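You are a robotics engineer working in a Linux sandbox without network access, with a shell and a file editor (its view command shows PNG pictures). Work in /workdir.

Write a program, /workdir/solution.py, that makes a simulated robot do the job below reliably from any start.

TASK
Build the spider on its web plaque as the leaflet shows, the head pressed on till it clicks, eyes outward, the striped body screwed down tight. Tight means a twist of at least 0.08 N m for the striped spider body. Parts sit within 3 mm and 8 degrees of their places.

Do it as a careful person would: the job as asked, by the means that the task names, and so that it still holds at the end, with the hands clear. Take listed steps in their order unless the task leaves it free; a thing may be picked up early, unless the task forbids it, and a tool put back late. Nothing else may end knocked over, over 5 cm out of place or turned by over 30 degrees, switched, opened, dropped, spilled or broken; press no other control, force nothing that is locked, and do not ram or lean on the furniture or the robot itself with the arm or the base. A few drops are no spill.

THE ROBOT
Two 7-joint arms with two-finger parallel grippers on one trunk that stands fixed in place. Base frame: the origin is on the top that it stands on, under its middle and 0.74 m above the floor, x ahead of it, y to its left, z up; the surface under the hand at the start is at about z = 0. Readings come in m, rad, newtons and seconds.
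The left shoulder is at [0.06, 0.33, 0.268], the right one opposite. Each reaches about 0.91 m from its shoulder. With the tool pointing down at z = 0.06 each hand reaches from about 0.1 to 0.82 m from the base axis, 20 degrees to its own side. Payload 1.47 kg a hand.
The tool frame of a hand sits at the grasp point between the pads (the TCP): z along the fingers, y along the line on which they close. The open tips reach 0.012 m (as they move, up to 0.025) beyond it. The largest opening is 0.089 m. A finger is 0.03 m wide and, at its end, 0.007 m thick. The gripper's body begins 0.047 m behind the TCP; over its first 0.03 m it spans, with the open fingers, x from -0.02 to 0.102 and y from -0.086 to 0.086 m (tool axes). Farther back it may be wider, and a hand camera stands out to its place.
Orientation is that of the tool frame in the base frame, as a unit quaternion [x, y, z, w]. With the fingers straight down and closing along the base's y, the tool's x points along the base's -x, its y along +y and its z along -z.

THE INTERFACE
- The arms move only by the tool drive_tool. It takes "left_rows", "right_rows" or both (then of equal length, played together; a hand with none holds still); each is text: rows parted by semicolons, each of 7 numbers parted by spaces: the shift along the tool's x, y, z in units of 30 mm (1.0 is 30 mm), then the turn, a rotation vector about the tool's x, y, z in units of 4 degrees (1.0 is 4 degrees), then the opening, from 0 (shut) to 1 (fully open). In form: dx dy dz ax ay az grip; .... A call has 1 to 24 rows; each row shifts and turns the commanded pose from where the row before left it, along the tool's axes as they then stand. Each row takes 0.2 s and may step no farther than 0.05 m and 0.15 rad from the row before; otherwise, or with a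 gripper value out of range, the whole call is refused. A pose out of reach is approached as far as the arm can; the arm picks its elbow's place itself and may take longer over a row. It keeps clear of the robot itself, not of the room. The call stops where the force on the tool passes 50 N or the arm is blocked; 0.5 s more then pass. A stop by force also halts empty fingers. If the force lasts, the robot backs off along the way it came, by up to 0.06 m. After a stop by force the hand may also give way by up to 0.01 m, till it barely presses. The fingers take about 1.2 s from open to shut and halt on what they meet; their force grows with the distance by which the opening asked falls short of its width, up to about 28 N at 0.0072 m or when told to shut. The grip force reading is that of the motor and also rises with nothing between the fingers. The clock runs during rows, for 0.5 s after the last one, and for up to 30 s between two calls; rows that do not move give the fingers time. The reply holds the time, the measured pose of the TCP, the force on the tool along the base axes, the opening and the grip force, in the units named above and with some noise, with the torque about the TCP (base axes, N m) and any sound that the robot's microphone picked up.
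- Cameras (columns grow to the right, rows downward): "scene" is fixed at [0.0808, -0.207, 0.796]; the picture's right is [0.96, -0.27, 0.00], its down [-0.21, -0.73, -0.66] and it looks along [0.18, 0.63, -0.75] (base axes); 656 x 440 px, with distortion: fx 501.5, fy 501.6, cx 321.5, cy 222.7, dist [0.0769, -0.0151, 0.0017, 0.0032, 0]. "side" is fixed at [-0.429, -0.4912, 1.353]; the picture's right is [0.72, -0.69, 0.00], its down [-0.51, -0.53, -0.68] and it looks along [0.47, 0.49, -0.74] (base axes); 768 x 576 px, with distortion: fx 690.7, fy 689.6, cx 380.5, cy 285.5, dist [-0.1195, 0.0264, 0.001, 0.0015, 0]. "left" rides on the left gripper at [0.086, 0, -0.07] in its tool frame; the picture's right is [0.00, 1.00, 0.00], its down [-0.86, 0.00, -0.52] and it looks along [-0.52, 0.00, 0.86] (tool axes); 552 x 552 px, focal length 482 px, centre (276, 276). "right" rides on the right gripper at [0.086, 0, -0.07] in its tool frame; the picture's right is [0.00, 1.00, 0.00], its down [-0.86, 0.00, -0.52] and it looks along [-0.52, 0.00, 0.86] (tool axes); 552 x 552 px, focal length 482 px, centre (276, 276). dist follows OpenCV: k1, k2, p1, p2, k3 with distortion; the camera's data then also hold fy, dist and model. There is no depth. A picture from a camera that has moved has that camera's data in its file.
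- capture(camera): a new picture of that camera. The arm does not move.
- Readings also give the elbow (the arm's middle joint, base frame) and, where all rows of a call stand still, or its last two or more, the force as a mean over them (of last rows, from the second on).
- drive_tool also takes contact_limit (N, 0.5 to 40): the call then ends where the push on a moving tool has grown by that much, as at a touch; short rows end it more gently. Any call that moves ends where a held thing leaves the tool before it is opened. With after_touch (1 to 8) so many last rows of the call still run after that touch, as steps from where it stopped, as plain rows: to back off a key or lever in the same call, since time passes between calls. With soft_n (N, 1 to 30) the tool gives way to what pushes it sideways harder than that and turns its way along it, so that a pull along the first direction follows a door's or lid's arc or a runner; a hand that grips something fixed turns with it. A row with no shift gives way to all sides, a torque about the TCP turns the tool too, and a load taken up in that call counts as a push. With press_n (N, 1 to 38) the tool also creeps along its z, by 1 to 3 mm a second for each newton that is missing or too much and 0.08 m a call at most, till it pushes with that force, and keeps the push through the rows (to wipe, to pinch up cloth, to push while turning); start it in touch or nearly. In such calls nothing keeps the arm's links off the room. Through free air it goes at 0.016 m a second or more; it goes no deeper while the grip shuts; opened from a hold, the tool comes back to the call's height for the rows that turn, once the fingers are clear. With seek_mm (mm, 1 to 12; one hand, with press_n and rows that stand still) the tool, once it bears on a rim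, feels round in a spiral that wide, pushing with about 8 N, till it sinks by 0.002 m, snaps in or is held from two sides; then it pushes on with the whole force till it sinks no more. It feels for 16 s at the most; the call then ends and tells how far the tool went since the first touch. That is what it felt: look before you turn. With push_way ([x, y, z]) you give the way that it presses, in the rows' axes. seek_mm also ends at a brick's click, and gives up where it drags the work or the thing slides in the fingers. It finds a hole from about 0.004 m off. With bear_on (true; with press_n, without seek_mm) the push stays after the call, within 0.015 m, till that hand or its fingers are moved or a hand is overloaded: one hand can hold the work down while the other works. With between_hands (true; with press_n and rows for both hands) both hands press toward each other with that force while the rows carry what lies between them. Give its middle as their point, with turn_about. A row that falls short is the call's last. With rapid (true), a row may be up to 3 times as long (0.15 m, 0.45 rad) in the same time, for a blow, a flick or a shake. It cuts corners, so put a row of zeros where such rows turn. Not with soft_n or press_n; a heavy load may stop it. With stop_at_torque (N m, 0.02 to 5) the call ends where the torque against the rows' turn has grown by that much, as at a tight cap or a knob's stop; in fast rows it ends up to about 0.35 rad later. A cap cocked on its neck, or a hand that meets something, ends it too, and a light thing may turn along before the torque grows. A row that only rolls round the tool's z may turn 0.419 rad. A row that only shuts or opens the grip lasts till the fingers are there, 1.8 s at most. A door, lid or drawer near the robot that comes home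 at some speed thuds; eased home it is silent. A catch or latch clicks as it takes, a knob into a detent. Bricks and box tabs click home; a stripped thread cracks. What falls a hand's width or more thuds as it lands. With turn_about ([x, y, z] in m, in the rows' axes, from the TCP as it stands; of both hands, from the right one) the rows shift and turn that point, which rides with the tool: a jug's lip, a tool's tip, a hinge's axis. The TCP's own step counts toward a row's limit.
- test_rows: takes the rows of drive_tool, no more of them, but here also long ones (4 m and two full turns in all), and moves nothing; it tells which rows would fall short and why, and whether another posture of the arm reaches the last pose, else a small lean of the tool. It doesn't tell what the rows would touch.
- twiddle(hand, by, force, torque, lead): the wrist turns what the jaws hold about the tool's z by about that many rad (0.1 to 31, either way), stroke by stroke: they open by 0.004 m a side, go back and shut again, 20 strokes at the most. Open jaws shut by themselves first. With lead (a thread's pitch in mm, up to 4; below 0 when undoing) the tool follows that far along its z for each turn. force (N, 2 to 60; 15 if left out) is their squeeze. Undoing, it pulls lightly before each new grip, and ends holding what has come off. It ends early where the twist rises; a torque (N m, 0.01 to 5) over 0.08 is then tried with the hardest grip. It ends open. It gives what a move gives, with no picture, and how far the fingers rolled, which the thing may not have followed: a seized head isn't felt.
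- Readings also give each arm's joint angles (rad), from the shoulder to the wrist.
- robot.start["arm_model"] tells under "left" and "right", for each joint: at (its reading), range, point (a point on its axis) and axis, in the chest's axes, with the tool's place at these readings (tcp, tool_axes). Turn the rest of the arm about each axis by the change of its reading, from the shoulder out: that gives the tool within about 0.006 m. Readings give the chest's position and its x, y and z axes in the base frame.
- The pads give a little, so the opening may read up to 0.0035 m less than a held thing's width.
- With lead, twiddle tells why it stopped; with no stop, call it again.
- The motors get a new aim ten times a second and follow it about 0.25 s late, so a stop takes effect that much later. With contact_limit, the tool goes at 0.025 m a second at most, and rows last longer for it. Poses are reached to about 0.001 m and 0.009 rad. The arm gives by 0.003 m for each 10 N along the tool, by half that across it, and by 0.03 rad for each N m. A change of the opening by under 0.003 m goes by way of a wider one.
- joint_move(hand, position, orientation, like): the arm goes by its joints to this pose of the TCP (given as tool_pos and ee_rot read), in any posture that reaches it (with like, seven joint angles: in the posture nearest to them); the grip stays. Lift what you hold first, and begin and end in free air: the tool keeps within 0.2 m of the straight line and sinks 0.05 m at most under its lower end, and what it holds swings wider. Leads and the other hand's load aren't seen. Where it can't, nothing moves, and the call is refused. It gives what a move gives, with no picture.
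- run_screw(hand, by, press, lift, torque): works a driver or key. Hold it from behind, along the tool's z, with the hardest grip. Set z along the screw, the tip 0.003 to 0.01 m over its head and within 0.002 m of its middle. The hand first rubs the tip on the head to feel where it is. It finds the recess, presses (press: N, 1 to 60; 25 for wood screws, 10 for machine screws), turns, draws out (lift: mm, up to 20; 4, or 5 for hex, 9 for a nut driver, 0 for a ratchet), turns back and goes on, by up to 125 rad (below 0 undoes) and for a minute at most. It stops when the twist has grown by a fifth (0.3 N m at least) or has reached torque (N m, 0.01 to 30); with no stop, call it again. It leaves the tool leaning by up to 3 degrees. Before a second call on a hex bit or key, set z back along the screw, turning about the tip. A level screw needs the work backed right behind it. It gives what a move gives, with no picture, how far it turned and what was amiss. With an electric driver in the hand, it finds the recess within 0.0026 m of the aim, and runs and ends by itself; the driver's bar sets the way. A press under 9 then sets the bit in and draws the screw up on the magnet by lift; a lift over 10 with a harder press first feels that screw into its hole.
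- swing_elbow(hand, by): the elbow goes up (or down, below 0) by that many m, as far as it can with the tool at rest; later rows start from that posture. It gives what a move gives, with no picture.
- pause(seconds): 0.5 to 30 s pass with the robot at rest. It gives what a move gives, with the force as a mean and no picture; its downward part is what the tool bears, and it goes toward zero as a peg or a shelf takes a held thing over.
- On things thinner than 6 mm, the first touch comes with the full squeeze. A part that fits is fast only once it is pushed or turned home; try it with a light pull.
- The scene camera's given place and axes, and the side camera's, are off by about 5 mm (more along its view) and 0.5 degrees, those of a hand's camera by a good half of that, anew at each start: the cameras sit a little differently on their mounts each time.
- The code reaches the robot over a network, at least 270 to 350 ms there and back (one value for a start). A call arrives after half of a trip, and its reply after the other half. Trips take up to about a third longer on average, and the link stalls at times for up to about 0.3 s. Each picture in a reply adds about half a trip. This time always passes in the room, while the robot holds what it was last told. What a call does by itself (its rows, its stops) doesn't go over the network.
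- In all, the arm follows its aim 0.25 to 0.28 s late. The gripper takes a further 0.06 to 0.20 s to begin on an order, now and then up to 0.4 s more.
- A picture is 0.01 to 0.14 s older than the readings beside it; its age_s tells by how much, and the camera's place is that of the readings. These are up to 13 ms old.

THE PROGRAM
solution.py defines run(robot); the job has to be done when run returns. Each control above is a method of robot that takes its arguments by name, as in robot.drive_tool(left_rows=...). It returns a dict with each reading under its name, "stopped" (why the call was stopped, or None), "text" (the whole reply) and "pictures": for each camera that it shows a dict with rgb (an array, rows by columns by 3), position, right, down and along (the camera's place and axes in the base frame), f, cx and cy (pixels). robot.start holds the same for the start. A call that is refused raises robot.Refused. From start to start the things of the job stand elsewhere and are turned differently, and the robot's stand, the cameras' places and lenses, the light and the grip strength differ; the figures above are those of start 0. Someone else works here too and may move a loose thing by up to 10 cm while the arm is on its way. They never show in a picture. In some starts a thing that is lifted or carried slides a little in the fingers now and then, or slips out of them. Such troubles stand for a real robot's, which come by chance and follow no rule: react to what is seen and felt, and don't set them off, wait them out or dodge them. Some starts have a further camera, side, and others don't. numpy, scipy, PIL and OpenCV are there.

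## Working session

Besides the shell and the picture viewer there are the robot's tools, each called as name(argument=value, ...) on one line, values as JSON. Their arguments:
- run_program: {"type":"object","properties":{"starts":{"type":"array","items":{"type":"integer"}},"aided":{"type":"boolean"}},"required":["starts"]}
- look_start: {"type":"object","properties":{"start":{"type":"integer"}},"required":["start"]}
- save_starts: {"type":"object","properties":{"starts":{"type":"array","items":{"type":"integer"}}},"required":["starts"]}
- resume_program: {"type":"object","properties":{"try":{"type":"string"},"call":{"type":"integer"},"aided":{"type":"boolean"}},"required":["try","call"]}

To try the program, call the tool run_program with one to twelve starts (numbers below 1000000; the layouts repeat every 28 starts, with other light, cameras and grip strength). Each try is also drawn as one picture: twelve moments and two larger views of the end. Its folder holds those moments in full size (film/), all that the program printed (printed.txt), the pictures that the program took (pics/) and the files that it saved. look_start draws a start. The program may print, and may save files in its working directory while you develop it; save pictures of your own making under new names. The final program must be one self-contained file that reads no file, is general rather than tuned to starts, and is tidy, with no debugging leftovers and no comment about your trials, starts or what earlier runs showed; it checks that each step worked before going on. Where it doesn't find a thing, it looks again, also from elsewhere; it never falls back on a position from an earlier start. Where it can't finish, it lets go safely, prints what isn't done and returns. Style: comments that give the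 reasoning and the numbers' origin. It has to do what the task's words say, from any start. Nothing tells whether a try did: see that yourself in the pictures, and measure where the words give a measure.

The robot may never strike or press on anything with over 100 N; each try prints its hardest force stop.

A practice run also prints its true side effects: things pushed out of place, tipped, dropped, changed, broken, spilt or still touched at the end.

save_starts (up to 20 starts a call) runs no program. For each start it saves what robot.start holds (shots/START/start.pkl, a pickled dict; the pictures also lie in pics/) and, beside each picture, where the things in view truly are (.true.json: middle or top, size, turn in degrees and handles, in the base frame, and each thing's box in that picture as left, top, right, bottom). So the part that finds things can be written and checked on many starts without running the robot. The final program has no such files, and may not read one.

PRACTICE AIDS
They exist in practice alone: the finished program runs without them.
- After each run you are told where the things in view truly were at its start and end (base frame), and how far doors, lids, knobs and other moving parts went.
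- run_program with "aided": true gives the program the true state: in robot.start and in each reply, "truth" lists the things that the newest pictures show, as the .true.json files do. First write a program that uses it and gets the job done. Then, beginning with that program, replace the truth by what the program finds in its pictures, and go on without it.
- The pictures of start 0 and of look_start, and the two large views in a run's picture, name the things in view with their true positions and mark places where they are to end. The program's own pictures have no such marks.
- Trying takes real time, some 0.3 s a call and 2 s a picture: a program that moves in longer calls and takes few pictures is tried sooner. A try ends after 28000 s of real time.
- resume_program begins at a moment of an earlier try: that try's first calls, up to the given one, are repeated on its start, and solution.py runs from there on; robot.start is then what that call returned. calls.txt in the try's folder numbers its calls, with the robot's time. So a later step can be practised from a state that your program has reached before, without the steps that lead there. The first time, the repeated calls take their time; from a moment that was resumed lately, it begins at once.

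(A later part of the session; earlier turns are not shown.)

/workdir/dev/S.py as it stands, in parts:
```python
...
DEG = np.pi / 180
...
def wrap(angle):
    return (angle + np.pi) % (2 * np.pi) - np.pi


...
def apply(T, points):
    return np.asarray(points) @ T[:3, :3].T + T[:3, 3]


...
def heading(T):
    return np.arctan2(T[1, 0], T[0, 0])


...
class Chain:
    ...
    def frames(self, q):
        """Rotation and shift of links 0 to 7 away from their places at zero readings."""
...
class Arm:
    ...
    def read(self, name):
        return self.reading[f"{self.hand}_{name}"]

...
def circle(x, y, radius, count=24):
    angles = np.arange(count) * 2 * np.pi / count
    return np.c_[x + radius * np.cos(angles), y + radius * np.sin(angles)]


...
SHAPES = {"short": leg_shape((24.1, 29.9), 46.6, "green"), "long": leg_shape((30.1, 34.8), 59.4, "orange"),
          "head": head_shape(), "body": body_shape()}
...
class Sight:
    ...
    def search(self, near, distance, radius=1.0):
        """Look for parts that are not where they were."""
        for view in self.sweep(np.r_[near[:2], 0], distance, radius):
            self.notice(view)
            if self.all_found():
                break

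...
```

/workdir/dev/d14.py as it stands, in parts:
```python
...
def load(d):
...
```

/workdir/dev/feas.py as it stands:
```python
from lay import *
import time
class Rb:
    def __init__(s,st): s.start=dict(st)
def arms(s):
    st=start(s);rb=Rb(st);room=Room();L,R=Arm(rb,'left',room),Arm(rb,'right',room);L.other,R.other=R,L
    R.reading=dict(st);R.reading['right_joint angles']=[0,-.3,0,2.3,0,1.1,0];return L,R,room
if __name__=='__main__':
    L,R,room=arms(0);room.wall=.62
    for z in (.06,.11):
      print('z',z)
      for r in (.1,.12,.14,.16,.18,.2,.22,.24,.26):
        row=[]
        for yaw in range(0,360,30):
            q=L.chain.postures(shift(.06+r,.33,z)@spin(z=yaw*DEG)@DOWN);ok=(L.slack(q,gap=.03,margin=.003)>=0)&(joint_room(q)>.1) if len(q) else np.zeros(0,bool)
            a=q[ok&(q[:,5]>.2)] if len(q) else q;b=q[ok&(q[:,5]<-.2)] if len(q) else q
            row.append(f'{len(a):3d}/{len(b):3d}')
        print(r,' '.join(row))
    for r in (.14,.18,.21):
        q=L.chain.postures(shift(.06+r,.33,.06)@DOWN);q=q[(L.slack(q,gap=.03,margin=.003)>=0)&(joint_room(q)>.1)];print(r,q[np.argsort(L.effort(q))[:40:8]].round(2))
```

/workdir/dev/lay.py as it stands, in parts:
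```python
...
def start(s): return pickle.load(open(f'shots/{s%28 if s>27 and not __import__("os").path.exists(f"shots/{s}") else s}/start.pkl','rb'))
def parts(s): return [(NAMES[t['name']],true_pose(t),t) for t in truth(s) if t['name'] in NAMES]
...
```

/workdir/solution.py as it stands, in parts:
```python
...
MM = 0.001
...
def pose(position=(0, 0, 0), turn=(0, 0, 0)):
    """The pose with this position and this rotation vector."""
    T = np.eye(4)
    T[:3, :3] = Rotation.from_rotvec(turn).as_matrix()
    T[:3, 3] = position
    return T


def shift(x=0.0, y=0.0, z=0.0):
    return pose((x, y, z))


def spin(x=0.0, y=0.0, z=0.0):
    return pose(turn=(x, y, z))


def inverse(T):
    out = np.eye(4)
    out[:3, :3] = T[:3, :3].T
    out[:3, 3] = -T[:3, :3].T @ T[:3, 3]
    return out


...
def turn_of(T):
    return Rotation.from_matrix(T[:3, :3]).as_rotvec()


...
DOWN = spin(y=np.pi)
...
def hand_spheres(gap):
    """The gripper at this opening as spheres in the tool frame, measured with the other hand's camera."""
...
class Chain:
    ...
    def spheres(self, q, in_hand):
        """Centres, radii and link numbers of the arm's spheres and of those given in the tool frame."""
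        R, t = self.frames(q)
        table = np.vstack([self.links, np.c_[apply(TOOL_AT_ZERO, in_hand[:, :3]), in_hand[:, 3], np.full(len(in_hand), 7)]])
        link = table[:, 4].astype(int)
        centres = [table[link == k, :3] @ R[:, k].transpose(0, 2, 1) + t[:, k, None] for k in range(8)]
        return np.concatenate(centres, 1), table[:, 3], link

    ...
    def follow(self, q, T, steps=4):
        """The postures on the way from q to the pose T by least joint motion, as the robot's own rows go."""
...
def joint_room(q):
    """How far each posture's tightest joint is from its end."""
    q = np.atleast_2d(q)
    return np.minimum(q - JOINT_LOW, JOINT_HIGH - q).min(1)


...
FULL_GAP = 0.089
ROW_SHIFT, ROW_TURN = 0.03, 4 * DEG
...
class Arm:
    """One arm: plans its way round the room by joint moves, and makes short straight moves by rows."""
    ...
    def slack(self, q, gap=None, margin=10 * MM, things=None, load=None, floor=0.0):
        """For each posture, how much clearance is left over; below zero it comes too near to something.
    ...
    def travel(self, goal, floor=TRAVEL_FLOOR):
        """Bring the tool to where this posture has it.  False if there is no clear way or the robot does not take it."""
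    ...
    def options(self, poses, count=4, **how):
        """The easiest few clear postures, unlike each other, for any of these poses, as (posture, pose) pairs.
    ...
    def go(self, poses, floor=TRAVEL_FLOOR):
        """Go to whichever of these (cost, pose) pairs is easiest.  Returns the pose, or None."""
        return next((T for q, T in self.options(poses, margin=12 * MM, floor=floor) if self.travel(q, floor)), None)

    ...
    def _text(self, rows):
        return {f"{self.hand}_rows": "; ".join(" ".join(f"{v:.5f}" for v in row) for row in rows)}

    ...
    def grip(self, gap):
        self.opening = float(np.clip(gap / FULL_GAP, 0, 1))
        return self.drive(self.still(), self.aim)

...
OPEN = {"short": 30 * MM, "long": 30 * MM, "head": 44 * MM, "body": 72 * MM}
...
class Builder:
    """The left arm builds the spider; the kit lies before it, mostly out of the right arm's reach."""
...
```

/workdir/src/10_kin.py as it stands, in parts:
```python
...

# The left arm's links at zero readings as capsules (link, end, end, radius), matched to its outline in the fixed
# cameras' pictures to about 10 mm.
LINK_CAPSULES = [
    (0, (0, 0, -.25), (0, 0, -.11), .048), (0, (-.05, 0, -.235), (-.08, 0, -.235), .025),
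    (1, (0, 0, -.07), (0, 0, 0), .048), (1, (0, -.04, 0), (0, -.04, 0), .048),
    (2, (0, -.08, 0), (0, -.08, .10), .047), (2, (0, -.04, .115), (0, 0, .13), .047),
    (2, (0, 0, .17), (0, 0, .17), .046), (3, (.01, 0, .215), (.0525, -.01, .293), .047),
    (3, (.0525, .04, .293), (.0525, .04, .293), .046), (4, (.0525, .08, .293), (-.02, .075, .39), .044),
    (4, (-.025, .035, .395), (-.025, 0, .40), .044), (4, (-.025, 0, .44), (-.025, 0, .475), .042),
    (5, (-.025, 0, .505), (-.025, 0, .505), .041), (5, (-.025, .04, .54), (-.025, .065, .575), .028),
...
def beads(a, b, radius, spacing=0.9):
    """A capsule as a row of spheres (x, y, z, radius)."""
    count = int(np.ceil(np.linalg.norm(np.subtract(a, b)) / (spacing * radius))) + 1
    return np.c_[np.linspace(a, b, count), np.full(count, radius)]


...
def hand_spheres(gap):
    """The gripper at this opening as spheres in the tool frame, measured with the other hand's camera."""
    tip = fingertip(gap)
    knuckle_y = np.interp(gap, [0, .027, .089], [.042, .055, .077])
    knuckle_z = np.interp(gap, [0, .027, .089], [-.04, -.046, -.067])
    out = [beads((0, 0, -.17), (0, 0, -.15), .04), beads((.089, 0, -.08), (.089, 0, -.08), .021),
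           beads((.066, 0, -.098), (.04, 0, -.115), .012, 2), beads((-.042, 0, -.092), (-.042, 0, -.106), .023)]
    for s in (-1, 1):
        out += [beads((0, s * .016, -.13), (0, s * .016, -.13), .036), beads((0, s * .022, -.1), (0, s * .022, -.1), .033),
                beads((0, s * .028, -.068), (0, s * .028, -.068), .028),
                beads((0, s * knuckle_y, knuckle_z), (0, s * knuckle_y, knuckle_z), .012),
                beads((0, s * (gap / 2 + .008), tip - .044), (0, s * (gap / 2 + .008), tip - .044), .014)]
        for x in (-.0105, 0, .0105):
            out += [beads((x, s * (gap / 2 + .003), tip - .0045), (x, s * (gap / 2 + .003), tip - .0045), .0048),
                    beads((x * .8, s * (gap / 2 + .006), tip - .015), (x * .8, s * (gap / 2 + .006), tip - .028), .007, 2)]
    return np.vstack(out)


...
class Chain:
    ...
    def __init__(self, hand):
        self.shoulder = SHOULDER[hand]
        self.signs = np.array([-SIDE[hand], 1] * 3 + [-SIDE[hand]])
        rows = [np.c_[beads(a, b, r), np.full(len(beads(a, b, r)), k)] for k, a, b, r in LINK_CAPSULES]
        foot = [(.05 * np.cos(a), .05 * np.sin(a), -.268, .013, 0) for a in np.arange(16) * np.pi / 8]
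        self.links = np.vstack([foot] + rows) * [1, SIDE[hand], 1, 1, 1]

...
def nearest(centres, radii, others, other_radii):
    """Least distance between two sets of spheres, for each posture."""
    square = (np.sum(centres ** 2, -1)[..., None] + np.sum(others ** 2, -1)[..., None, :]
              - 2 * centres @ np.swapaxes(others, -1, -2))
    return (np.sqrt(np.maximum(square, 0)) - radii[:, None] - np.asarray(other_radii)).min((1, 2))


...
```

```bash
cd /workdir
cat > dev/x_self2.py <<'E'

def run(robot):
    import re
    b = Builder(robot); arm = b.arm; sight = b.sight
    b.idle.go([(0, shift(0.3, -0.33, 0.36) @ DOWN)])
    arm.grip(OPEN["short"])
    rng = np.random.default_rng(int(robot.start["left_tool_pos"][0] * 1e4))
    rec = []
    old = Arm._may_end
    Arm._may_end = lambda self, q: old(self, q) & (q[..., 1] > -0.7) & (np.abs(q[..., 2]) < 1.0)
    while len(rec) < 900:
        a = rng.uniform(-1.7, 1.2); r = rng.uniform(0.17, 0.2)
        out = np.array([np.cos(a), np.sin(a), 0])
        tilt = rng.uniform(0, 0.75); yaw = rng.uniform(-3.14, 3.14)
        T = shift(*(np.array([.06, .33, 0.11]) + r * out)) @ pose(turn=np.cross([0, 0, 1], out) * tilt) @ spin(z=yaw) @ DOWN
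        sign = rng.choice([0, 1, 1])
        ok = [(q, T) for q, T in arm.options([(np.array([[0, np.inf], [np.inf, 0]][sign]), T)], margin=12 * MM, floor=0.05, count=4) if arm.slack(q + 0, margin=12 * MM, floor=0.0)[0] > 0.012]
        if not ok: continue
        q = ok[rng.integers(len(ok))][0]
        if not arm.travel(q): continue
        gap = rng.choice([0.02, 0.03, 0.044, 0.072, 0.089]); arm.grip(gap)
        for _ in range(25):
            t2 = np.clip(tilt + rng.normal(0, .25), -0.1, .9)
            Rr = pose(turn=np.cross([0, 0, 1], out) * t2 + out * rng.normal(0, .15)) @ spin(z=yaw + rng.normal(0, .6)) @ DOWN
            z = rng.uniform(0.03, 0.1)
            q = arm.q; S = None
            for rr in np.arange(r + .03, .08, -.005):
                P = shift(*(np.array([.06, .33, z]) + rr * out)) @ Rr
                w = arm.chain.follow(q, P, 8 if S is None else 1)
                if w is None or joint_room(w[-1])[0] < 0: break
                q = w[-1]
                c, ra, l = arm.chain.spheres(q, hand_spheres(gap)); c = c[0]
                d = np.where(l[:, None] >= l[None] + 3, np.linalg.norm(c[:, None] - c, axis=2) - ra[:, None] - ra, 9)
                d = np.where(np.isin(l, (0, 1, 2))[None], d, 9)
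                if S is None: first = P
                S = P
                if d.min() < .046: break
            if S is None: continue
            def row(A, B, opening):
                D = inverse(A) @ B
                return np.r_[D[:3, 3] / ROW_SHIFT, turn_of(D) / ROW_TURN, opening]
            g2 = gap if rng.random() < .7 else rng.choice([0.0, 0.089])
            o = min(g2 / FULL_GAP, 1)
            rows = [row(arm.aim, first, o), row(first, S, o)] + [row(S, shift(*(-0.002 * out)) @ S, o)] * 22
            try: text = robot.test_rows(**arm._text(rows))["text"]
            except robot.Refused as e: text = "REF " + str(e)
            rec.append((arm.q, arm.gap, g2, first, S, out, text))
        pickle.dump(rec, open("self2.pkl", "wb"))
E
python3 dev/build.py 99 dev/x_self2.py; tail -3 solution.py; cat dev/build.py
```

```text
            except robot.Refused as e: text = "REF " + str(e)
            rec.append((arm.q, arm.gap, g2, first, S, out, text))
        pickle.dump(rec, open("self2.pkl", "wb"))
import sys,glob
def build(extra=(),out='solution.py',upto='99'):
    fs=[f for f in sorted(glob.glob('/workdir/src/*.py')) if f.split('/')[-1][:2]<=upto]
    open(out,'w').write(''.join(open(f).read() for f in fs+list(extra)))
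if __name__=='__main__':
    a=sys.argv[1:]; upto='99'
    if a and a[0].isdigit(): upto=a.pop(0)
    build(a,'/workdir/solution.py',upto); build([],'/workdir/dev/S.py')
```

run_program(starts=[8,17])

```text
start 8: the program ran to its end; ended at 806 s after 1062 calls; force stops 0; side effects: none; picture: runs/022_start8/film.png
truly, at the start (base frame, m): web plaque middle [0.32, 0.502, 0.02], turned -93.0 degrees; long spider leg middle [0.163, 0.57, 0.021], turned 7.0 degrees; long spider leg middle [0.411, 0.786, 0.021], turned 170.0 degrees; long spider leg middle [0.447, 0.384, 0.021], turned -98.0 degrees; long spider leg middle [0.058, 0.631, 0.021], turned -23.0 degrees; short spider leg middle [0.145, 0.476, 0.019], turned 143.0 degrees; short spider leg middle [0.461, 0.624, 0.019], turned 145.0 degrees; short spider leg middle [0.457, 0.251, 0.019], turned 175.0 degrees; short spider leg middle [0.061, 0.507, 0.019], turned 85.0 degrees; spider head middle [0.464, 0.565, 0.014], turned -73.0 degrees; striped spider body middle [0.358, 0.198, 0.021], turned -167.0 degrees; skeleton leaflet middle [0.609, -0.11, 0.133], turned -90.0 degrees; upper arm bone middle [0.41, 0.075, 0.006], turned -97.0 degrees; flat skeleton foot middle [0.41, 0.13, 0.006], turned -93.0 degrees; coffin plaque middle [0.34, -0.06, 0.01], turned -90.0 degrees; flat skeleton hand middle [0.33, 0.075, 0.006], turned -96.0 degrees
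truly, at the end (base frame, m): web plaque middle [0.32, 0.502, 0.02], turned -93.0 degrees; long spider leg middle [0.163, 0.57, 0.021], turned 7.0 degrees; long spider leg middle [0.411, 0.786, 0.021], turned 170.0 degrees; long spider leg middle [0.447, 0.384, 0.021], turned -98.0 degrees; long spider leg middle [0.058, 0.631, 0.021], turned -23.0 degrees; short spider leg middle [0.145, 0.476, 0.019], turned 143.0 degrees; short spider leg middle [0.461, 0.624, 0.019], turned 145.0 degrees; short spider leg middle [0.457, 0.251, 0.019], turned 175.0 degrees; short spider leg middle [0.061, 0.507, 0.019], turned 85.0 degrees; spider head middle [0.464, 0.565, 0.014], turned -73.0 degrees; striped spider body middle [0.358, 0.198, 0.021], turned -167.0 degrees; forearm bone middle [0.245, 0.13, 0.006], turned -77.0 degrees; short leg holder middle [0.29, 0.336, 0.007], turned -90.0 degrees; shin bone middle [0.33, 0.13, 0.006], turned -76.0 degrees; thigh bone middle [0.245, 0.075, 0.006], turned -103.0 degrees; flat skeleton hand middle [0.33, 0.075, 0.006], turned -96.0 degrees

start 17: the program ran to its end; ended at 932 s after 1099 calls; force stops 0; side effects: none; picture: runs/022_start17/film.png
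truly, at the start (base frame, m): web plaque middle [0.227, 0.502, 0.02], turned -90.0 degrees; long spider leg middle [0.374, 0.519, 0.021], turned 62.0 degrees; long spider leg middle [0.374, 0.755, 0.021], turned 27.0 degrees; long spider leg middle [0.209, 0.757, 0.023], turned 94.0 degrees; long spider leg middle [0.091, 0.555, 0.021], turned -96.0 degrees; short spider leg middle [0.326, 0.355, 0.019], turned -151.0 degrees; short spider leg middle [0.032, 0.518, 0.019], turned 162.0 degrees; short spider leg middle [0.037, 0.625, 0.019], turned 133.0 degrees; short spider leg middle [0.322, 0.192, 0.019], turned -148.0 degrees; spider head middle [0.374, 0.686, 0.014], turned 108.0 degrees; striped spider body middle [0.364, 0.439, 0.021], turned 91.0 degrees; skeleton leaflet middle [0.509, -0.11, 0.133], turned -90.0 degrees; long leg holder middle [0.176, 0.729, 0.007], turned 84.0 degrees; upper arm bone middle [0.31, 0.075, 0.006], turned -97.0 degrees; flat skeleton foot middle [0.31, 0.13, 0.006], turned -93.0 degrees; coffin plaque middle [0.24, -0.06, 0.01], turned -90.0 degrees
truly, at the end (base frame, m): web plaque middle [0.227, 0.502, 0.02], turned -90.0 degrees; long spider leg middle [0.374, 0.519, 0.021], turned 62.0 degrees; long spider leg middle [0.374, 0.755, 0.021], turned 27.0 degrees; long spider leg middle [0.209, 0.757, 0.023], turned 94.0 degrees; long spider leg middle [0.091, 0.555, 0.021], turned -96.0 degrees; short spider leg middle [0.326, 0.355, 0.019], turned -151.0 degrees; short spider leg middle [0.032, 0.518, 0.019], turned 162.0 degrees; short spider leg middle [0.037, 0.625, 0.019], turned 133.0 degrees; short spider leg middle [0.322, 0.192, 0.019], turned -148.0 degrees; spider head middle [0.374, 0.686, 0.014],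 turned 108.0 degrees; striped spider body middle [0.364, 0.439, 0.021], turned 91.0 degrees; short leg holder middle [0.19, 0.336, 0.007], turned -90.0 degrees; long leg holder middle [0.176, 0.729, 0.007], turned 84.0 degrees; spider leaflet middle [0.518, 0.537, 0.133], turned -90.0 degrees; shin bone middle [0.23, 0.13, 0.006], turned -76.0 degrees; forearm bone middle [0.145, 0.13, 0.006], turned -77.0 degrees
```

```bash
cd /workdir && cat > dev/a_self2.py <<'E'
from feas import *
import re,collections
rec=sum([pickle.load(open(f'runs/022_start{s}/self2.pkl','rb')) for s in (8,17)],[])
L,R,room=arms(5)
print(collections.Counter(re.sub(r'[\d.]+(, )?','',r[-1])[:110] for r in rec).most_common(8))
out=[]
for q0,gap,g2,first,S,o,text in rec:
    m=re.search(r"\(row (\d+): the arm would meet the robot's body; short by ([\d.]+)",text)
    if not m or int(m.group(1))<4: continue
    k=int(m.group(1))-2
    q=q0
    for P,n in ((first,8),(S,6),(shift(*(-0.002*(k-.5)*o))@S,4)):
        w=L.chain.follow(q,P,n)
        if w is None: break
        q=w[-1]
    else: out.append((q,gap,g2,float(m.group(2)),k,P))
pickle.dump(out,open('dev/self2_b.pkl','wb'));print(len(out),collections.Counter(o[3] for o in out))
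E
python3 dev/a_self2.py
cat > dev/a_self3.py <<'E'
from feas import *
import collections
out=pickle.load(open('dev/self2_b.pkl','rb'));L,R,room=arms(5)
for name in ('actual','row','open'):
  G=collections.defaultdict(list)
  for q,gap,g2,short,k,P in out:
    hs=hand_spheres(dict(actual=gap,row=g2,open=.089)[name]);c,r,l=L.chain.spheres(q,hs);c=c[0]
    d=np.linalg.norm(c[:,None]-c,axis=2)-r[:,None]-r
    d=np.where((l[:,None]>=l[None]+3)&(l[None]<3),d,9);i,j=np.unravel_index(d.argmin(),d.shape)
    p=hs[i-len(L.chain.links)] if l[i]==7 else None
    part='link%d'%l[i] if p is None else 'tip' if p[2]>-.035 else 'cam' if p[0]>.035 else 'knob' if p[0]<-.035 else 'knuckle' if p[3]<.0125 else 'body'
    G[(part,int(l[j]))].append(d[i,j]*1000)
  print(name)
  for k,v in sorted(G.items()): print('  ',k,len(v),np.percentile(v,[0,10,50,90,100]).round(1))
E
python3 dev/a_self3.py
```

```text
[("left hand would fall short: row  (row : the arm would meet the robot's body; short by  m and  rad; no clear po", 1590), ('every row is in reach', 195), ("left hand would fall short: row  (row : the arm would meet the robot's body; short by  m and  rad; another pos", 17), ('left hand would fall short: row  (row : joint  at its end ( is at the shoulder); short by  m and  rad; another', 13), ('left hand would fall short: row  (row : joint  at its end ( is at the shoulder); short by  m and  rad; no clea', 5)]
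1577 Counter({0.004: 794, 0.003: 403, 0.005: 369, 0.006: 11})
actual
   ('body', 0) 6 [16.4 17.2 20.4 27.2 29.3]
   ('body', 1) 13 [17.1 17.8 20.7 22.7 25.1]
   ('body', 2) 16 [ 5.8  8.1 16.5 21.9 24.6]
   ('cam', 0) 171 [ 6.2 11.  17.9 25.  36.1]
   ('cam', 1) 60 [ 4.6  9.1 14.4 24.9 31.6]
   ('cam', 2) 2 [22.9 24.  28.3 32.6 33.6]
   ('knob', 0) 67 [ 7.7 13.2 19.2 22.5 35. ]
   ('knob', 1) 32 [ 1.5  3.5 12.6 25.1 31.3]
   ('knob', 2) 8 [20.4 20.9 22.4 24.7 25.1]
   ('knuckle', 0) 225 [10.1 14.4 21.1 29.6 35.8]
   ('knuckle', 1) 4 [20.8 21.2 22.  25.3 26.7]
   ('link5', 1) 2 [6.4 6.6 7.2 7.9 8. ]
   ('link5', 2) 3 [26.3 26.5 27.2 27.5 27.6]
   ('link6', 1) 36 [ 8.  13.6 17.6 27.3 31.8]
   ('link6', 2) 36 [ 2.7  5.7  9.1 21.5 29.4]
   ('tip', 0) 896 [11.2 20.6 31.  36.  38.4]
row
   ('body', 0) 18 [16.4 18.4 27.4 41.3 49.9]
   ('body', 1) 13 [17.1 17.8 20.7 24.6 25.7]
   ('body', 2) 16 [ 5.8  8.1 16.5 21.9 24.6]
   ('cam', 0) 175 [ 6.2 11.  18.  26.3 52.8]
   ('cam', 1) 61 [ 4.6  9.2 14.7 28.6 40.8]
   ('cam', 2) 1 [22.9 22.9 22.9 22.9 22.9]
   ('knob', 0) 68 [ 7.7 13.2 19.  22.4 35. ]
   ('knob', 1) 32 [ 1.5  3.5 12.6 25.  26.1]
   ('knob', 2) 8 [20.4 20.9 22.4 24.7 25.1]
   ('knuckle', 0) 217 [-10.   13.4  21.2  35.9  56.3]
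   ('knuckle', 1) 4 [ 8.  11.9 21.4 25.2 26.5]
   ('link5', 1) 2 [6.4 6.6 7.2 7.9 8. ]
   ('link5', 2) 3 [26.3 26.5 27.2 27.5 27.6]
   ('link6', 1) 40 [ 8.  13.6 19.8 28.4 33. ]
   ('link6', 2) 38 [ 2.7  5.8  9.5 22.8 29.4]
   ('tip', 0) 881 [ 5.  19.7 31.4 37.1 58.3]
open
   ('body', 1) 4 [17.1 17.3 18.3 20.7 21.5]
   ('body', 2) 11 [ 5.8  6.3 16.8 19.6 21.5]
   ('cam', 0) 174 [ 6.2 11.  18.  25.9 43.2]
   ('cam', 1) 66 [ 4.6  9.3 15.8 30.6 48.9]
   ('cam', 2) 4 [22.9 23.9 30.5 42.1 45.2]
   ('knob', 0) 86 [ 7.7 13.7 20.3 34.1 48. ]
   ('knob', 1) 40 [ 1.5  4.5 15.1 37.1 44. ]
   ('knob', 2) 8 [20.4 21.2 23.4 29.  38.1]
   ('knuckle', 0) 204 [-10.    2.   11.5  23.5  32.4]
   ('knuckle', 1) 8 [ 0.   5.6 15.  21.1 22.1]
   ('link5', 1) 2 [6.4 6.6 7.2 7.9 8. ]
   ('link5', 2) 3 [26.3 26.5 27.2 27.5 27.6]
   ('link6', 1) 24 [ 8.  12.4 16.  26.8 31.8]
   ('link6', 2) 31 [ 2.7  5.6  8.5 19.4 27.5]
   ('tip', 0) 912 [ 1.7 15.6 27.7 39.8 55.9]
```

```bash
cd /workdir && sed -i 's/(shift(\*(-0.002\*(k-.5)\*o))@S,4)/(shift(*((float(m.group(2))-0.002*k)*o))@S,4)/' dev/a_self2.py && python3 dev/a_self2.py >/dev/null && cat > dev/a_self4.py <<'E'
from feas import *
import matplotlib;matplotlib.use('Agg');import matplotlib.pyplot as plt
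out=pickle.load(open('dev/self2_b.pkl','rb'));L,R,room=arms(5)
rows=[]
for q,gap,g2,short,k,P in out:
    hs=hand_spheres(gap);c,r,l=L.chain.spheres(q,hs);c=c[0]
    d=np.linalg.norm(c[:,None]-c,axis=2)-r[:,None]-r
    d=np.where((l[:,None]>=l[None]+3)&(l[None]<3),d,9);i,j=np.unravel_index(d.argmin(),d.shape)
    if l[i]!=7: continue
    p=hs[i-len(L.chain.links)]
    part=0 if p[2]>-.035 else 1 if p[0]>.035 else 2 if p[0]<-.035 else 3 if p[3]<.0125 else 4
    v=c[i]-[.06,.33,0];rows.append((part,np.hypot(*v[:2])-r[i],v[2],np.arctan2(v[1],v[0]),gap,l[j]))
rows=np.array(rows)
f,a=plt.subplots(2,2,figsize=(12,10));a=a.ravel()
a[0].scatter(rows[:,1]*1000,rows[:,2]*1000,c=rows[:,0],s=8,cmap='tab10',vmin=0,vmax=9);a[0].set_title('r vs z: tip blue, cam orange, knob green, knuckle red')
for k,(p,t) in enumerate(((0,'tip'),(1,'cam'),(3,'knuckle'))):
    m=rows[:,0]==p;s=a[k+1].scatter(rows[m,3],rows[m,1]*1000,c=rows[m,2]*1000,s=10,cmap='jet');plt.colorbar(s);a[k+1].set_title(t+' r vs az')
plt.tight_layout();plt.savefig('pics/self4.png',dpi=75)
E
python3 dev/a_self4.py
```

```text
Traceback (most recent call last):
  File "/workdir/dev/a_self4.py", line 2, in <module>
    import matplotlib;matplotlib.use('Agg');import matplotlib.pyplot as plt
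    ^^^^^^^^^^^^^^^^^
ModuleNotFoundError: No module named 'matplotlib'
```

```bash
cd /workdir && cat > dev/plot.py <<'E'
import numpy as np,cv2
def scatter(x,y,c,title,size=(480,420),cat=False):
    im=np.full((size[1],size[0],3),255,np.uint8);x0,x1,y0,y1=x.min(),x.max(),y.min(),y.max()
    cols=np.array([(200,0,0),(0,140,255),(0,160,0),(0,0,220),(160,0,160),(0,0,0)])[c.astype(int)] if cat else cv2.applyColorMap(((c-c.min())/(np.ptp(c)+1e-9)*255).astype(np.uint8)[:,None],cv2.COLORMAP_JET)[:,0]
    X=lambda v:int(45+(v-x0)/(x1-x0)*(size[0]-60));Y=lambda v:int(size[1]-30-(v-y0)/(y1-y0)*(size[1]-55))
    for v in np.linspace(x0,x1,7): cv2.line(im,(X(v),25),(X(v),size[1]-30),(225,)*3);cv2.putText(im,f'{v:.3g}',(X(v)-15,size[1]-10),0,.4,(0,0,0))
    for v in np.linspace(y0,y1,8): cv2.line(im,(45,Y(v)),(size[0]-15,Y(v)),(225,)*3);cv2.putText(im,f'{v:.3g}',(3,Y(v)+4),0,.4,(0,0,0))
    for a,b,k in zip(x,y,cols): cv2.circle(im,(X(a),Y(b)),2,tuple(int(v) for v in k),-1)
    cv2.putText(im,title+('' if cat else f' c {c.min():.3g}..{c.max():.3g}'),(45,15),0,.45,(0,0,0));return im
def save(ims,path,cols=2):
    while len(ims)%cols: ims.append(ims[0]*0+255)
    cv2.imwrite(path,np.vstack([np.hstack(ims[i:i+cols]) for i in range(0,len(ims),cols)]))
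E
python3 - <<'E'
s=open('dev/a_self4.py').read()
s=s.replace("import matplotlib;matplotlib.use('Agg');import matplotlib.pyplot as plt","from plot import *")
s=s[:s.index('f,a=plt')]+'''ims=[scatter(rows[:,1]*1000,rows[:,2]*1000,rows[:,0],'r vs z: tip blue, cam orange, knob green, knuckle red',cat=True)]
for p,t in ((0,'tip'),(1,'cam'),(3,'knuckle')):
    m=rows[:,0]==p;ims.append(scatter(rows[m,3],rows[m,1]*1000,rows[m,2]*1000,t+' r vs az'))
save(ims,'pics/self4.png')
'''
open('dev/a_self4.py','w').write(s)
E
python3 dev/a_self4.py
```

```text
(no output)
```

View /workdir/pics/self4.png

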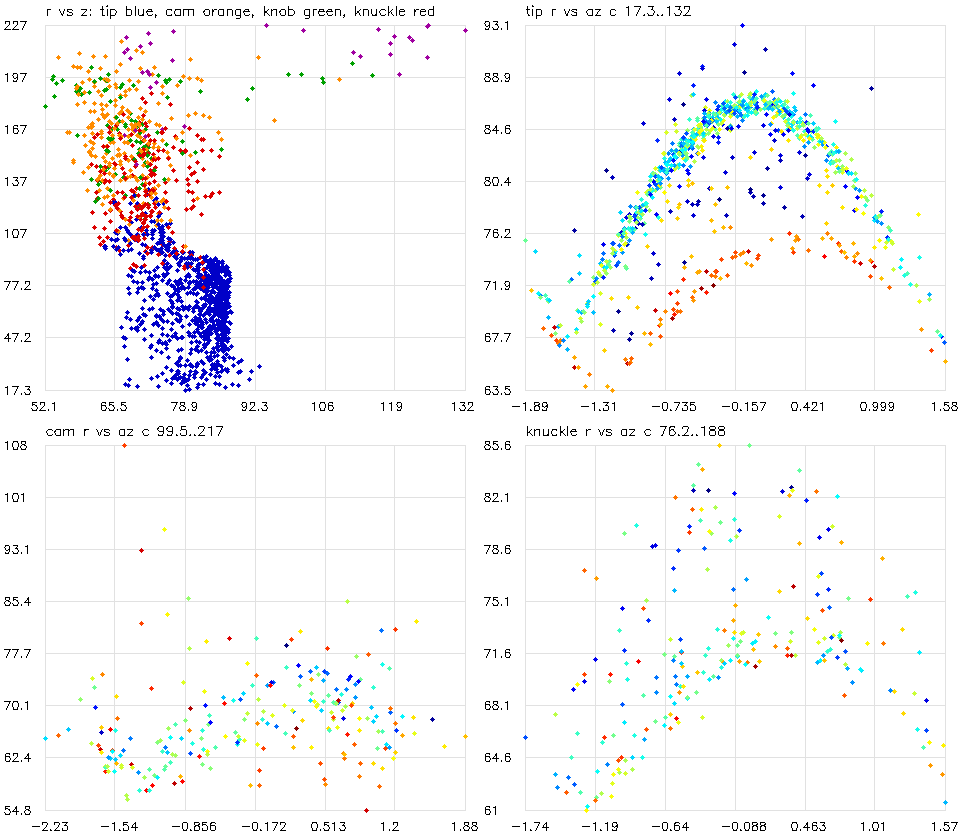

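```bash
cd /workdir && cat > dev/near.py <<'E'
from feas import *
for s in range(28):
    o=[]
    for k,T,t in parts(s):
        if k=='plaque': continue
        p=apply(T,SHAPES[k].pivot);v=p[:2]-[.06,.33]
        if np.hypot(*v)<.145: o.append(f"{k} r{np.hypot(*v)*1000:.0f} az{np.arctan2(v[1],v[0]):.1f} free{np.hypot(v[0]-.019,v[1])*1000-68:.0f} hd{wrap(heading(T)-np.arctan2(v[1],v[0]))/DEG:.0f}")
    print(s,' | '.join(o))
E
python3 dev/near.py
```

```text
0 short r117 az0.2 free31 hd-47
1 head r112 az0.5 free28 hd-79
2 short r133 az-0.5 free49 hd-177 | head r134 az0.8 free53 hd176
3 short r99 az-1.3 free27 hd126 | short r102 az-0.4 free16 hd155 | short r138 az0.3 free53 hd149
4 long r128 az0.3 free42 hd-110
5 
6 short r128 az-0.8 free48 hd136
7 short r131 az-0.9 free53 hd-146
8 
9 long r124 az-0.7 free42 hd90 | short r125 az0.2 free39 hd47
10 long r110 az0.2 free23 hd135 | short r126 az-0.9 free48 hd-110
11 short r115 az0.1 free28 hd176 | body r105 az-1.5 free38 hd-167
12 long r99 az1.1 free25 hd135 | body r106 az-1.3 free35 hd-153
13 short r113 az0.2 free27 hd-105
14 short r134 az-1.0 free56 hd73
15 long r88 az1.4 free20 hd-101 | short r111 az-1.4 free42 hd43
16 long r127 az0.5 free43 hd-141
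17 
18 short r130 az-1.4 free60 hd-173
19 short r121 az-0.6 free38 hd128
20 long r121 az0.9 free42 hd136 | long r126 az-0.3 free40 hd-131
21 long r133 az0.0 free46 hd-104 | short r125 az-1.2 free51 hd156
22 long r120 az-0.5 free36 hd82
23 short r125 az-0.7 free43 hd38
24 short r109 az0.9 free30 hd-173 | short r123 az-0.8 free43 hd171
25 long r117 az-0.6 free34 hd91
26 short r144 az-0.9 free66 hd14
27 short r121 az1.0 free44 hd32
```

```bash
cd /workdir && cat > dev/a_self5.py <<'E'
# fit the robot's keep-out model
from feas import *
from plot import *
out=pickle.load(open('dev/self2_b.pkl','rb'));L,R,room=arms(5)
Q=np.array([o[0] for o in out]);gaps=np.array([o[1] for o in out])
C=[];
for q,g in zip(Q,gaps):
    hs=hand_spheres(g);c,r,l=L.chain.spheres(q,hs);C.append(c[0])
C=np.array(C);n=len(L.chain.links)
p=hs
part=np.r_[np.where(l[:n]>=4,l[:n]+1,-1),np.where(p[:,2]>-.035,0,np.where(p[:,0]>.08,1,np.where(p[:,0]>.035,8,np.where(p[:,0]<-.035,2,np.where(p[:,3]<.0125,3,np.where(p[:,2]<-.14,9,4))))))]
names={0:'tip',1:'cam',2:'knob',3:'knuckle',4:'body',5:'l4',6:'l5',7:'l6',8:'stalk',9:'flange'}
Rr,t=L.chain.frames(Q)
m=part>=0;P=C[:,m];rad=r[m];pt=part[m]
def cyl(P,cx,cy,Rc,z0,z1):
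    a=np.hypot(P[...,0]-cx,P[...,1]-cy)-Rc;b=np.maximum(P[...,2]-z1,z0-P[...,2])
    return np.where((a>0)&(b>0),np.hypot(a,b),np.maximum(a,b))
def cap(P,a,b,Rc):
    a,b=np.array(a),np.array(b);u=np.clip((P-a)@(b-a)/max((b-a)@(b-a),1e-12),0,1);return np.linalg.norm(P-a-u[...,None]*(b-a),axis=-1)-Rc
P0=P-L.chain.shoulder
P1=np.einsum('nji,nkj->nki',Rr[:,1],P-t[:,1,None]);P2=np.einsum('nji,nkj->nki',Rr[:,2],P-t[:,2,None])
def ds(x):
    x=x/1000;extra=np.r_[0,x[:9]][pt]
    y=x[9:]
    d=np.array([cap(P0,(y[0],y[1],-.3),(y[0],y[1],y[3]),y[2]),cap(P0,(y[4],y[5],-.25),(y[4],y[5],y[7]),y[6]),
       cap(P1,y[8:11],y[11:14],y[14]),cap(P2,y[15:18],y[18:21],y[21])])-rad-extra
    return d
def res(x): return np.r_[ds(x).min((0,2))*1000,(x-x0)*.15]
x0=np.r_[np.zeros(9),19,0,68,-195, 9,3,65,-110, 0,0,-70,0,-20,0,62, 0,-80,0,0,-80,100,62]
f=least_squares(res,x0,loss='soft_l1',f_scale=1.5,max_nfev=40);x=f.x
print({names[i+1]:round(v,1) for i,v in enumerate(x[:9])});print(x[9:13].round(1),x[13:17].round(1),x[17:24].round(1),x[24:].round(1))
d=ds(x);e=d.min((0,2))*1000;w=d.min(2).argmin(0);k=pt[d.min(0).argmin(1)]
for a in range(4):
    for b in names:
        mm=(w==a)&(k==b)
        if mm.sum(): print(a,names[b],mm.sum(),np.percentile(e[mm],[0,10,50,90,100]).round(1))
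E
python3 dev/a_self5.py | sed 's/np.float64//g'
```

```text
{'cam': (-3.0), 'knob': (-5.2), 'knuckle': (-2.6), 'body': (2.0), 'l4': (-0.0), 'l5': (-6.4), 'l6': (-2.0), 'stalk': (-0.0), 'flange': (-2.2)}
[  16.6    0.2   69.9 -197.8] [   8.7    2.8   65.7 -120.5] [  7.1  -0.5 -84.9   6.    4.5  -5.8  60.2] [  1.4 -77.2  -4.3  -2.8 -78.5 100.   60.5]
0 tip 1060 [-9.2 -2.   0.   1.5  6.6]
0 cam 2 [0.2 0.3 0.4 0.6 0.6]
0 knuckle 51 [-4.5 -2.8  0.4  1.9  3.3]
0 body 1 [2.2 2.2 2.2 2.2 2.2]
1 tip 40 [-2.2 -1.3  0.2  5.4 11.3]
1 cam 137 [-6.  -3.9  0.4  3.6 11.7]
1 knob 61 [-9.8 -5.3  0.5  2.8  6.1]
1 knuckle 104 [-3.9 -1.5 -0.1  1.3 14. ]
1 body 35 [-5.9 -3.7 -0.6  2.7  3.6]
2 cam 37 [-5.5 -3.9 -0.3  3.4  7.7]
2 knob 7 [-3.7 -2.7  0.1  2.7  3.3]
2 knuckle 2 [0.3 0.4 1.  1.6 1.7]
2 body 5 [-2.9 -1.   2.2  5.6  7.7]
2 l6 8 [-3.  -2.   0.3  5.3 13.8]
3 body 10 [-5.  -4.9  0.1  4.1  6. ]
3 l6 15 [-3.2 -2.1 -0.5  1.7  2.2]
3 flange 2 [-1.8 -1.6 -0.6  0.4  0.6]
```

```bash
cd /workdir
grep -n -E "lined up|lowered|sought|pushed|stroke|tighten" runs/017_start1/log.txt | cut -c1-150 | head -60; grep -A12 "pushed" runs/017_start1/log.txt | tail -14 | cut -c1-260
```

```text
93:  289 lined up head [ -0.1   0.7 -14.9  -0.1   0.4  -0.2]
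95:  292 lowered 6.558 [-0.8 -0.6  2.9]
97:  295 pushed -2.842 [-7.5  1.6 16.7] True
98:  295 pushed -2.842 [-7.5  1.6 16.7] True
121:  344 lined up short [ -3.4   0.7 -15.   -0.1  -0.    0.2]
123:  347 lowered 11.538 [ 0.4 -1.1  2.7]
125:  353 sought -0.562 [-0.3 -0.3  1. ]
127:  356 pushed -0.562 [-2.1  0.3  5.7] False
145:  398 lined up short [ -0.2  -0.2 -15.9   0.2   0.2   0.1]
147:  400 lowered 6.12 [ 0.1 -0.7 -0.4]
149:  410 sought -0.78 [ 0.7 -1.9  0.3]
151:  413 pushed -1.08 [-0.5 -0.3  6.2] False
172:  464 lined up short [  1.3  -1.3 -14.7  -0.1   0.    0.2]
174:  467 lowered 11.447 [-1.1 -0.4  2.2]
176:  474 sought -0.053 [ 0.1 -0.3  0.9]
178:  477 pushed 0.047 [-1.8  0.5  6.2] False
197:  517 lined up short [  1.1  -0.1 -15.8  -0.   -0.    0.1]
199:  520 lowered 10.329 [0.  0.5 2.9]
201:  529 sought 0.329 [-1.2  0.2  0.7]
203:  532 pushed 0.229 [-4.  -0.3  7.5] False
221:  578 lined up long [ -0.9  -0.1 -14.9   0.2  -0.2   0. ]
223:  582 lowered 14.588 [-0.5 -0.1  2.3]
225:  592 sought 3.088 [ 0.8 -1.2  0.4]
227:  596 pushed 2.688 [-1.8  1.   6.4] False
246:  637 lined up long [  3.8   0.2 -14.3   0.1   0.3   0.2]
248:  641 lowered 5.682 [-1.   0.5 -0.1]
250:  677 sought 0.182 [ 1.6 -1.8  3.7]
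252:  682 pushed -0.218 [ 1.6 -0.8  5.5] False
271:  726 lined up long [ -0.   -0.2 -15.6   0.1  -0.2   0.2]
273:  730 lowered 5.982 [0.  0.6 0.1]
275:  766 sought 0.582 [-1.4  1.7  3.5]
277:  769 pushed 0.382 [-2.2  0.2  5.8] False
295:  825 lined up long [  3.4   0.1 -14.    0.   -0.3  -0.3]
297:  828 lowered 4.244 [-0.2 -0.1 -0.2]
299:  860 sought -1.756 [-3.8  2.9  6.5]
301:  863 pushed -1.756 [-3.7  2.   5.3] False
332:  903 lined up body [  0.3   0.9 -12.9   0.2  -0.2  -0.3]
334:  906 lowered 4.728 [-0.5  0.2  1.6]
336:  909 pushed 4.728 [-2.8 -1.   6.1] False
350:  952 stroke 4.8 True [0.01, 0.12, 0.02] [-3.  -0.8  8.8] [0.388 0.275 0.067] [ 0.305 -0.14  -0.148  2.73  -0.037  0.553 -1.888]
360:  980 stroke 4.8 True [0.01, 0.06, 0.03] [-4.2  0.5 10.2] [0.389 0.275 0.069] [ 0.281 -0.141 -0.124  2.726 -0.031  0.559 -1.894]
370: 1006 stroke 4.8 True [0.06, 0.08, 0.02] [-3.   4.1  9.5] [0.39  0.276 0.068] [ 0.262 -0.138 -0.105  2.724 -0.021  0.557 -1.897]
380: 1036 stroke 4.8 False [0.0, -0.02, -0.11] [-0.5 -0.2  0.8] [0.389 0.275 0.068] [ 0.204 -0.141 -0.042  2.724 -0.014  0.559 -1.438]
382: 1040 tighten [-0.03, 0.04, 0.03] [-1.6  0.1  0.6]
389: 1055 stroke 4.8 False [-0.04, -0.05, -0.08] [-0.8 -0.6  0.9] [0.39  0.275 0.069] [-0.206 -0.15   0.387  2.721  0.105  0.56   2.822]
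391: 1059 tighten [-0.04, 0.02, -0.03] [-2.2 -0.6  1.5]
397: 1071 stroke 4.8 False [0.0, 0.03, -0.1] [-0.5 -0.6  0.7] [0.39  0.275 0.068] [-0.204 -0.147  0.382  2.721  0.098  0.56   2.779]
399: 1074 tighten [-0.1, 0.07, 0.01] [-2.  -0.4  0.4]
406: 1086 stroke 4.8 False [0.01, -0.02, -0.09] [ 0.7 -0.1 -0.2] [0.39  0.276 0.07 ] [-0.195 -0.155  0.372  2.726  0.117  0.559  2.723]
408: 1090 tighten [-0.03, 0.08, -0.04] [-1.1 -0.9  1.4]
--
  909 pushed 4.728 [-2.8 -1.   6.1] False
  911   reply 772.3 None left joints allow a turn about the tool's z of: [1.571, -5.236] [0.388 0.276 0.07 ] [ 0.1 -0.3 -0.5] 0.064
  912   reply 773.5 None left joints allow a turn about the tool's z of: [1.571, -5.236] [0.388 0.275 0.081] [ 0.5  0.8 -0.5] 0.064
  916 [89] locate [387.6 275.9  -0.5   0.1  -0.   26.9]
  918 [90] track [-0.   0.   0.1  0.1  0.   0. ] 0.944
  921   reply 780.6 None left joints allow a turn about the tool's z of: [3.491, -4.189] [0.401 0.268 0.197] [0.8 0.3 0.7] 0.072
  923 [91] track [ 0.1  0.6  0.5  0.  -0.   0. ] 0.939
  925   reply 785.8 None left joints allow a turn about the tool's z of: [2.793, -3.491] [0.387 0.276 0.068] [-0.2  0.9  0.1] 0.072
  926   reply 786.9 None left joints allow a turn about the tool's z of: [2.793, -3.491] [0.387 0.276 0.068] [-0.9 -0.2 -0.6] 0.072
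  929   reply 790.2 None left joints allow a turn about the tool's z of: [6.109, -0.175] [0.387 0.275 0.069] [-0.6  1.2 -0.5] 0.072
  930 [92] track [-0.4 -0.2  0.2 -0.   0.  -0. ] 0.874
  933   reply 793.2 None left joints allow a turn about the tool's z of: [6.109, -0.175] [0.387 0.276 0.068] [-0.1  0.2  0.6] 0.053
  943   reply 799.2 None left joints allow a turn about the tool's z of: [3.665, -2.618] [0.388 0.276 0.068] [-4.6  1.2  9.3] 0.053
```

```bash
cd /workdir && cat > dev/a_jm6.py <<'E'
from feas import *
import collections
pairs=[(7,5),(7,4),(7,3),(7,2),(7,1),(7,0),(6,2),(6,1),(6,0),(5,2),(5,1),(5,0),(4,1),(4,0)]
acc=[];ref=[]
for s in (8,17,19):
    wall,leaf,iq,rec=pickle.load(open(f'runs/021_start{s}/jm.pkl','rb'))
    L,R,room=arms(s)
    for tag,a,q,g,text,gap in rec:
        if tag=='wall': continue
        c,r,l=L.chain.spheres(q if g is None else g,hand_spheres(gap))
        d=[nearest(c[:,l==i],r[l==i],c[:,l==j],r[l==j])[0]*1000 for i,j in pairs]
        (ref if g is None else acc).append((d,q))
print(pairs)
A=np.array([d for d,q in acc]);print(np.sort(A,0)[[0,1,3,10]].round())
for d,q in ref: print(np.round(d),q.round(1))
E
python3 - <<'E'
import re
p='/workdir/src/10_kin.py';s=open(p).read()
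old=s[s.index("# The left arm's links at zero"):s.index("    (2, (0, -.08, 0)")]
new='''# The left arm's links at zero readings as capsules (link, end, end, radius), matched to its outline in the fixed
# cameras' pictures to about 10 mm.  The column (links 0 and 1) is shaped as test_rows has it: the robot keeps its
# hand SELF_MARGIN away from these.
SELF_MARGIN = 12 * MM
LINK_CAPSULES = [
    (0, (.017, 0, -.26), (.017, 0, -.198), .058), (0, (.009, .003, -.19), (.009, .003, -.12), .054),
    (0, (-.05, 0, -.235), (-.08, 0, -.235), .025),
    (1, (.007, 0, -.085), (.006, 0, -.006), .048), (1, (0, -.04, 0), (0, -.04, 0), .048),
'''
s=s.replace(old,new)
s=s.replace('''        rows = [np.c_[beads(a, b, r), np.full(len(beads(a, b, r)), k)] for k, a, b, r in LINK_CAPSULES]
''','''        rows = [(*bead, k) for k, a, b, r in LINK_CAPSULES for bead in beads(a, b, r, 0.5 if k < 3 else 0.9)]
''').replace("np.vstack([foot] + rows)","np.array(foot + rows)")
s=s.replace("beads((.089, 0, -.08), (.089, 0, -.08), .021)","beads((.089, 0, -.08), (.089, 0, -.08), .02)")
s=s.replace("beads((-.042, 0, -.092), (-.042, 0, -.106), .023)","beads((-.042, 0, -.092), (-.042, 0, -.106), .021)")
open(p,'w').write(s)
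E
python3 dev/build.py; python3 dev/a_jm6.py; python3 dev/a_self3.py | sed -n 1,18p
```

```text
[(7, 5), (7, 4), (7, 3), (7, 2), (7, 1), (7, 0), (6, 2), (6, 1), (6, 0), (5, 2), (5, 1), (5, 0), (4, 1), (4, 0)]
[[ 10.  20.  59.  16.  16.  10.  18.  42.  53.  33.  20.  35.  91. 176.]
 [ 12.  22.  62.  26.  16.  37.  56.  43.  63.  34.  32.  46.  91. 182.]
 [ 15.  23.  73.  33.  30.  47.  58.  54.  89.  37.  41.  74. 103. 190.]
 [ 18.  30.  94.  60.  43.  65.  73.  71. 110.  56.  65.  95. 111. 200.]]
[ 22.  17.  63. 131. 241. 341. 281. 372. 459. 248. 376. 468. 220. 326.] [ 0.2  0.6 -2.1  1.5 -0.5  2.8  2.5]
[ 52. 142. 237. 186. 206. 320. 286. 309. 423. 204. 281. 370. 223. 262.] [-1.8 -1.6  0.4  2.1  0.2  1.7  2.9]
[ 52. 119. 182.  79.  14.  65. 171. 119. 172. 133. 176. 276. 180. 283.] [-1.9 -0.4 -0.3  2.7 -0.3  2.1 -0.4]
[ 52.  93. 123.  56.  25. 121. 190. 164. 242. 164. 225. 328. 223. 324.] [-2.3 -0.5 -0.1  2.4 -0.2  2.4 -1.7]
[ 52. 139. 294. 147. 172. 251.  35.  59. 143.  16.  49. 143.  93. 210.] [-0.  -0.8  1.1  2.9  0.7 -0.5  0.1]
[ 52. 107. 199.  37.  40.  85.  41.  37.  83.  63.  29.  68. 102. 197.] [ 1.6  0.4 -2.8  3.1  2.1 -0.8 -0.1]
[ 52. 184. 372. 376. 424. 532. 278. 343. 456. 200. 288. 394. 220. 304.] [-0.8 -1.2  0.9  2.   0.3  0.5  2.3]
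[ 52. 124. 281. 353. 419. 495. 288. 375. 466. 229. 338. 430. 223. 324.] [ 0.7 -0.3 -0.3  1.8  1.8 -0.7  1.2]
[ 44.  54. 168. 211. 253. 323. 252. 277. 370. 170. 241. 328. 223. 248.] [-2.8 -1.5 -0.2  2.4 -1.5  2.6  0.1]
actual
   ('body', 0) 12 [ 7.5  8.2 11.9 16.7 16.9]
   ('body', 1) 4 [11.5 13.1 17.5 21.4 22.8]
   ('body', 2) 5 [ 8.8  9.  13.3 22.1 22.9]
   ('cam', 0) 150 [ 3.5  5.9  9.7 13.5 22. ]
   ('cam', 1) 37 [ 5.2  6.7  9.9 12.8 17.8]
   ('knob', 0) 70 [-1.8  3.2  8.9 11.1 14.2]
   ('knob', 1) 8 [ 5.7  6.6  9.7 12.1 12.7]
   ('knuckle', 0) 199 [ 4.5  7.7  9.3 11.2 23.1]
   ('knuckle', 1) 1 [10. 10. 10. 10. 10.]
   ('link6', 1) 4 [10.2 10.4 12.1 23.  27.1]
   ('link6', 2) 20 [ 5.7  7.6 10.1 12.7 17.6]
   ('tip', 0) 1067 [ 2.9  9.7 11.8 13.3 23.4]
row
   ('body', 0) 22 [ 7.5  8.8 14.  19.7 37.7]
   ('body', 1) 4 [11.5 13.1 17.5 21.4 22.8]
   ('body', 2) 5 [ 8.8  9.  13.3 22.1 22.9]
   ('cam', 0) 156 [ 3.5  6.   9.8 14.  22. ]
```

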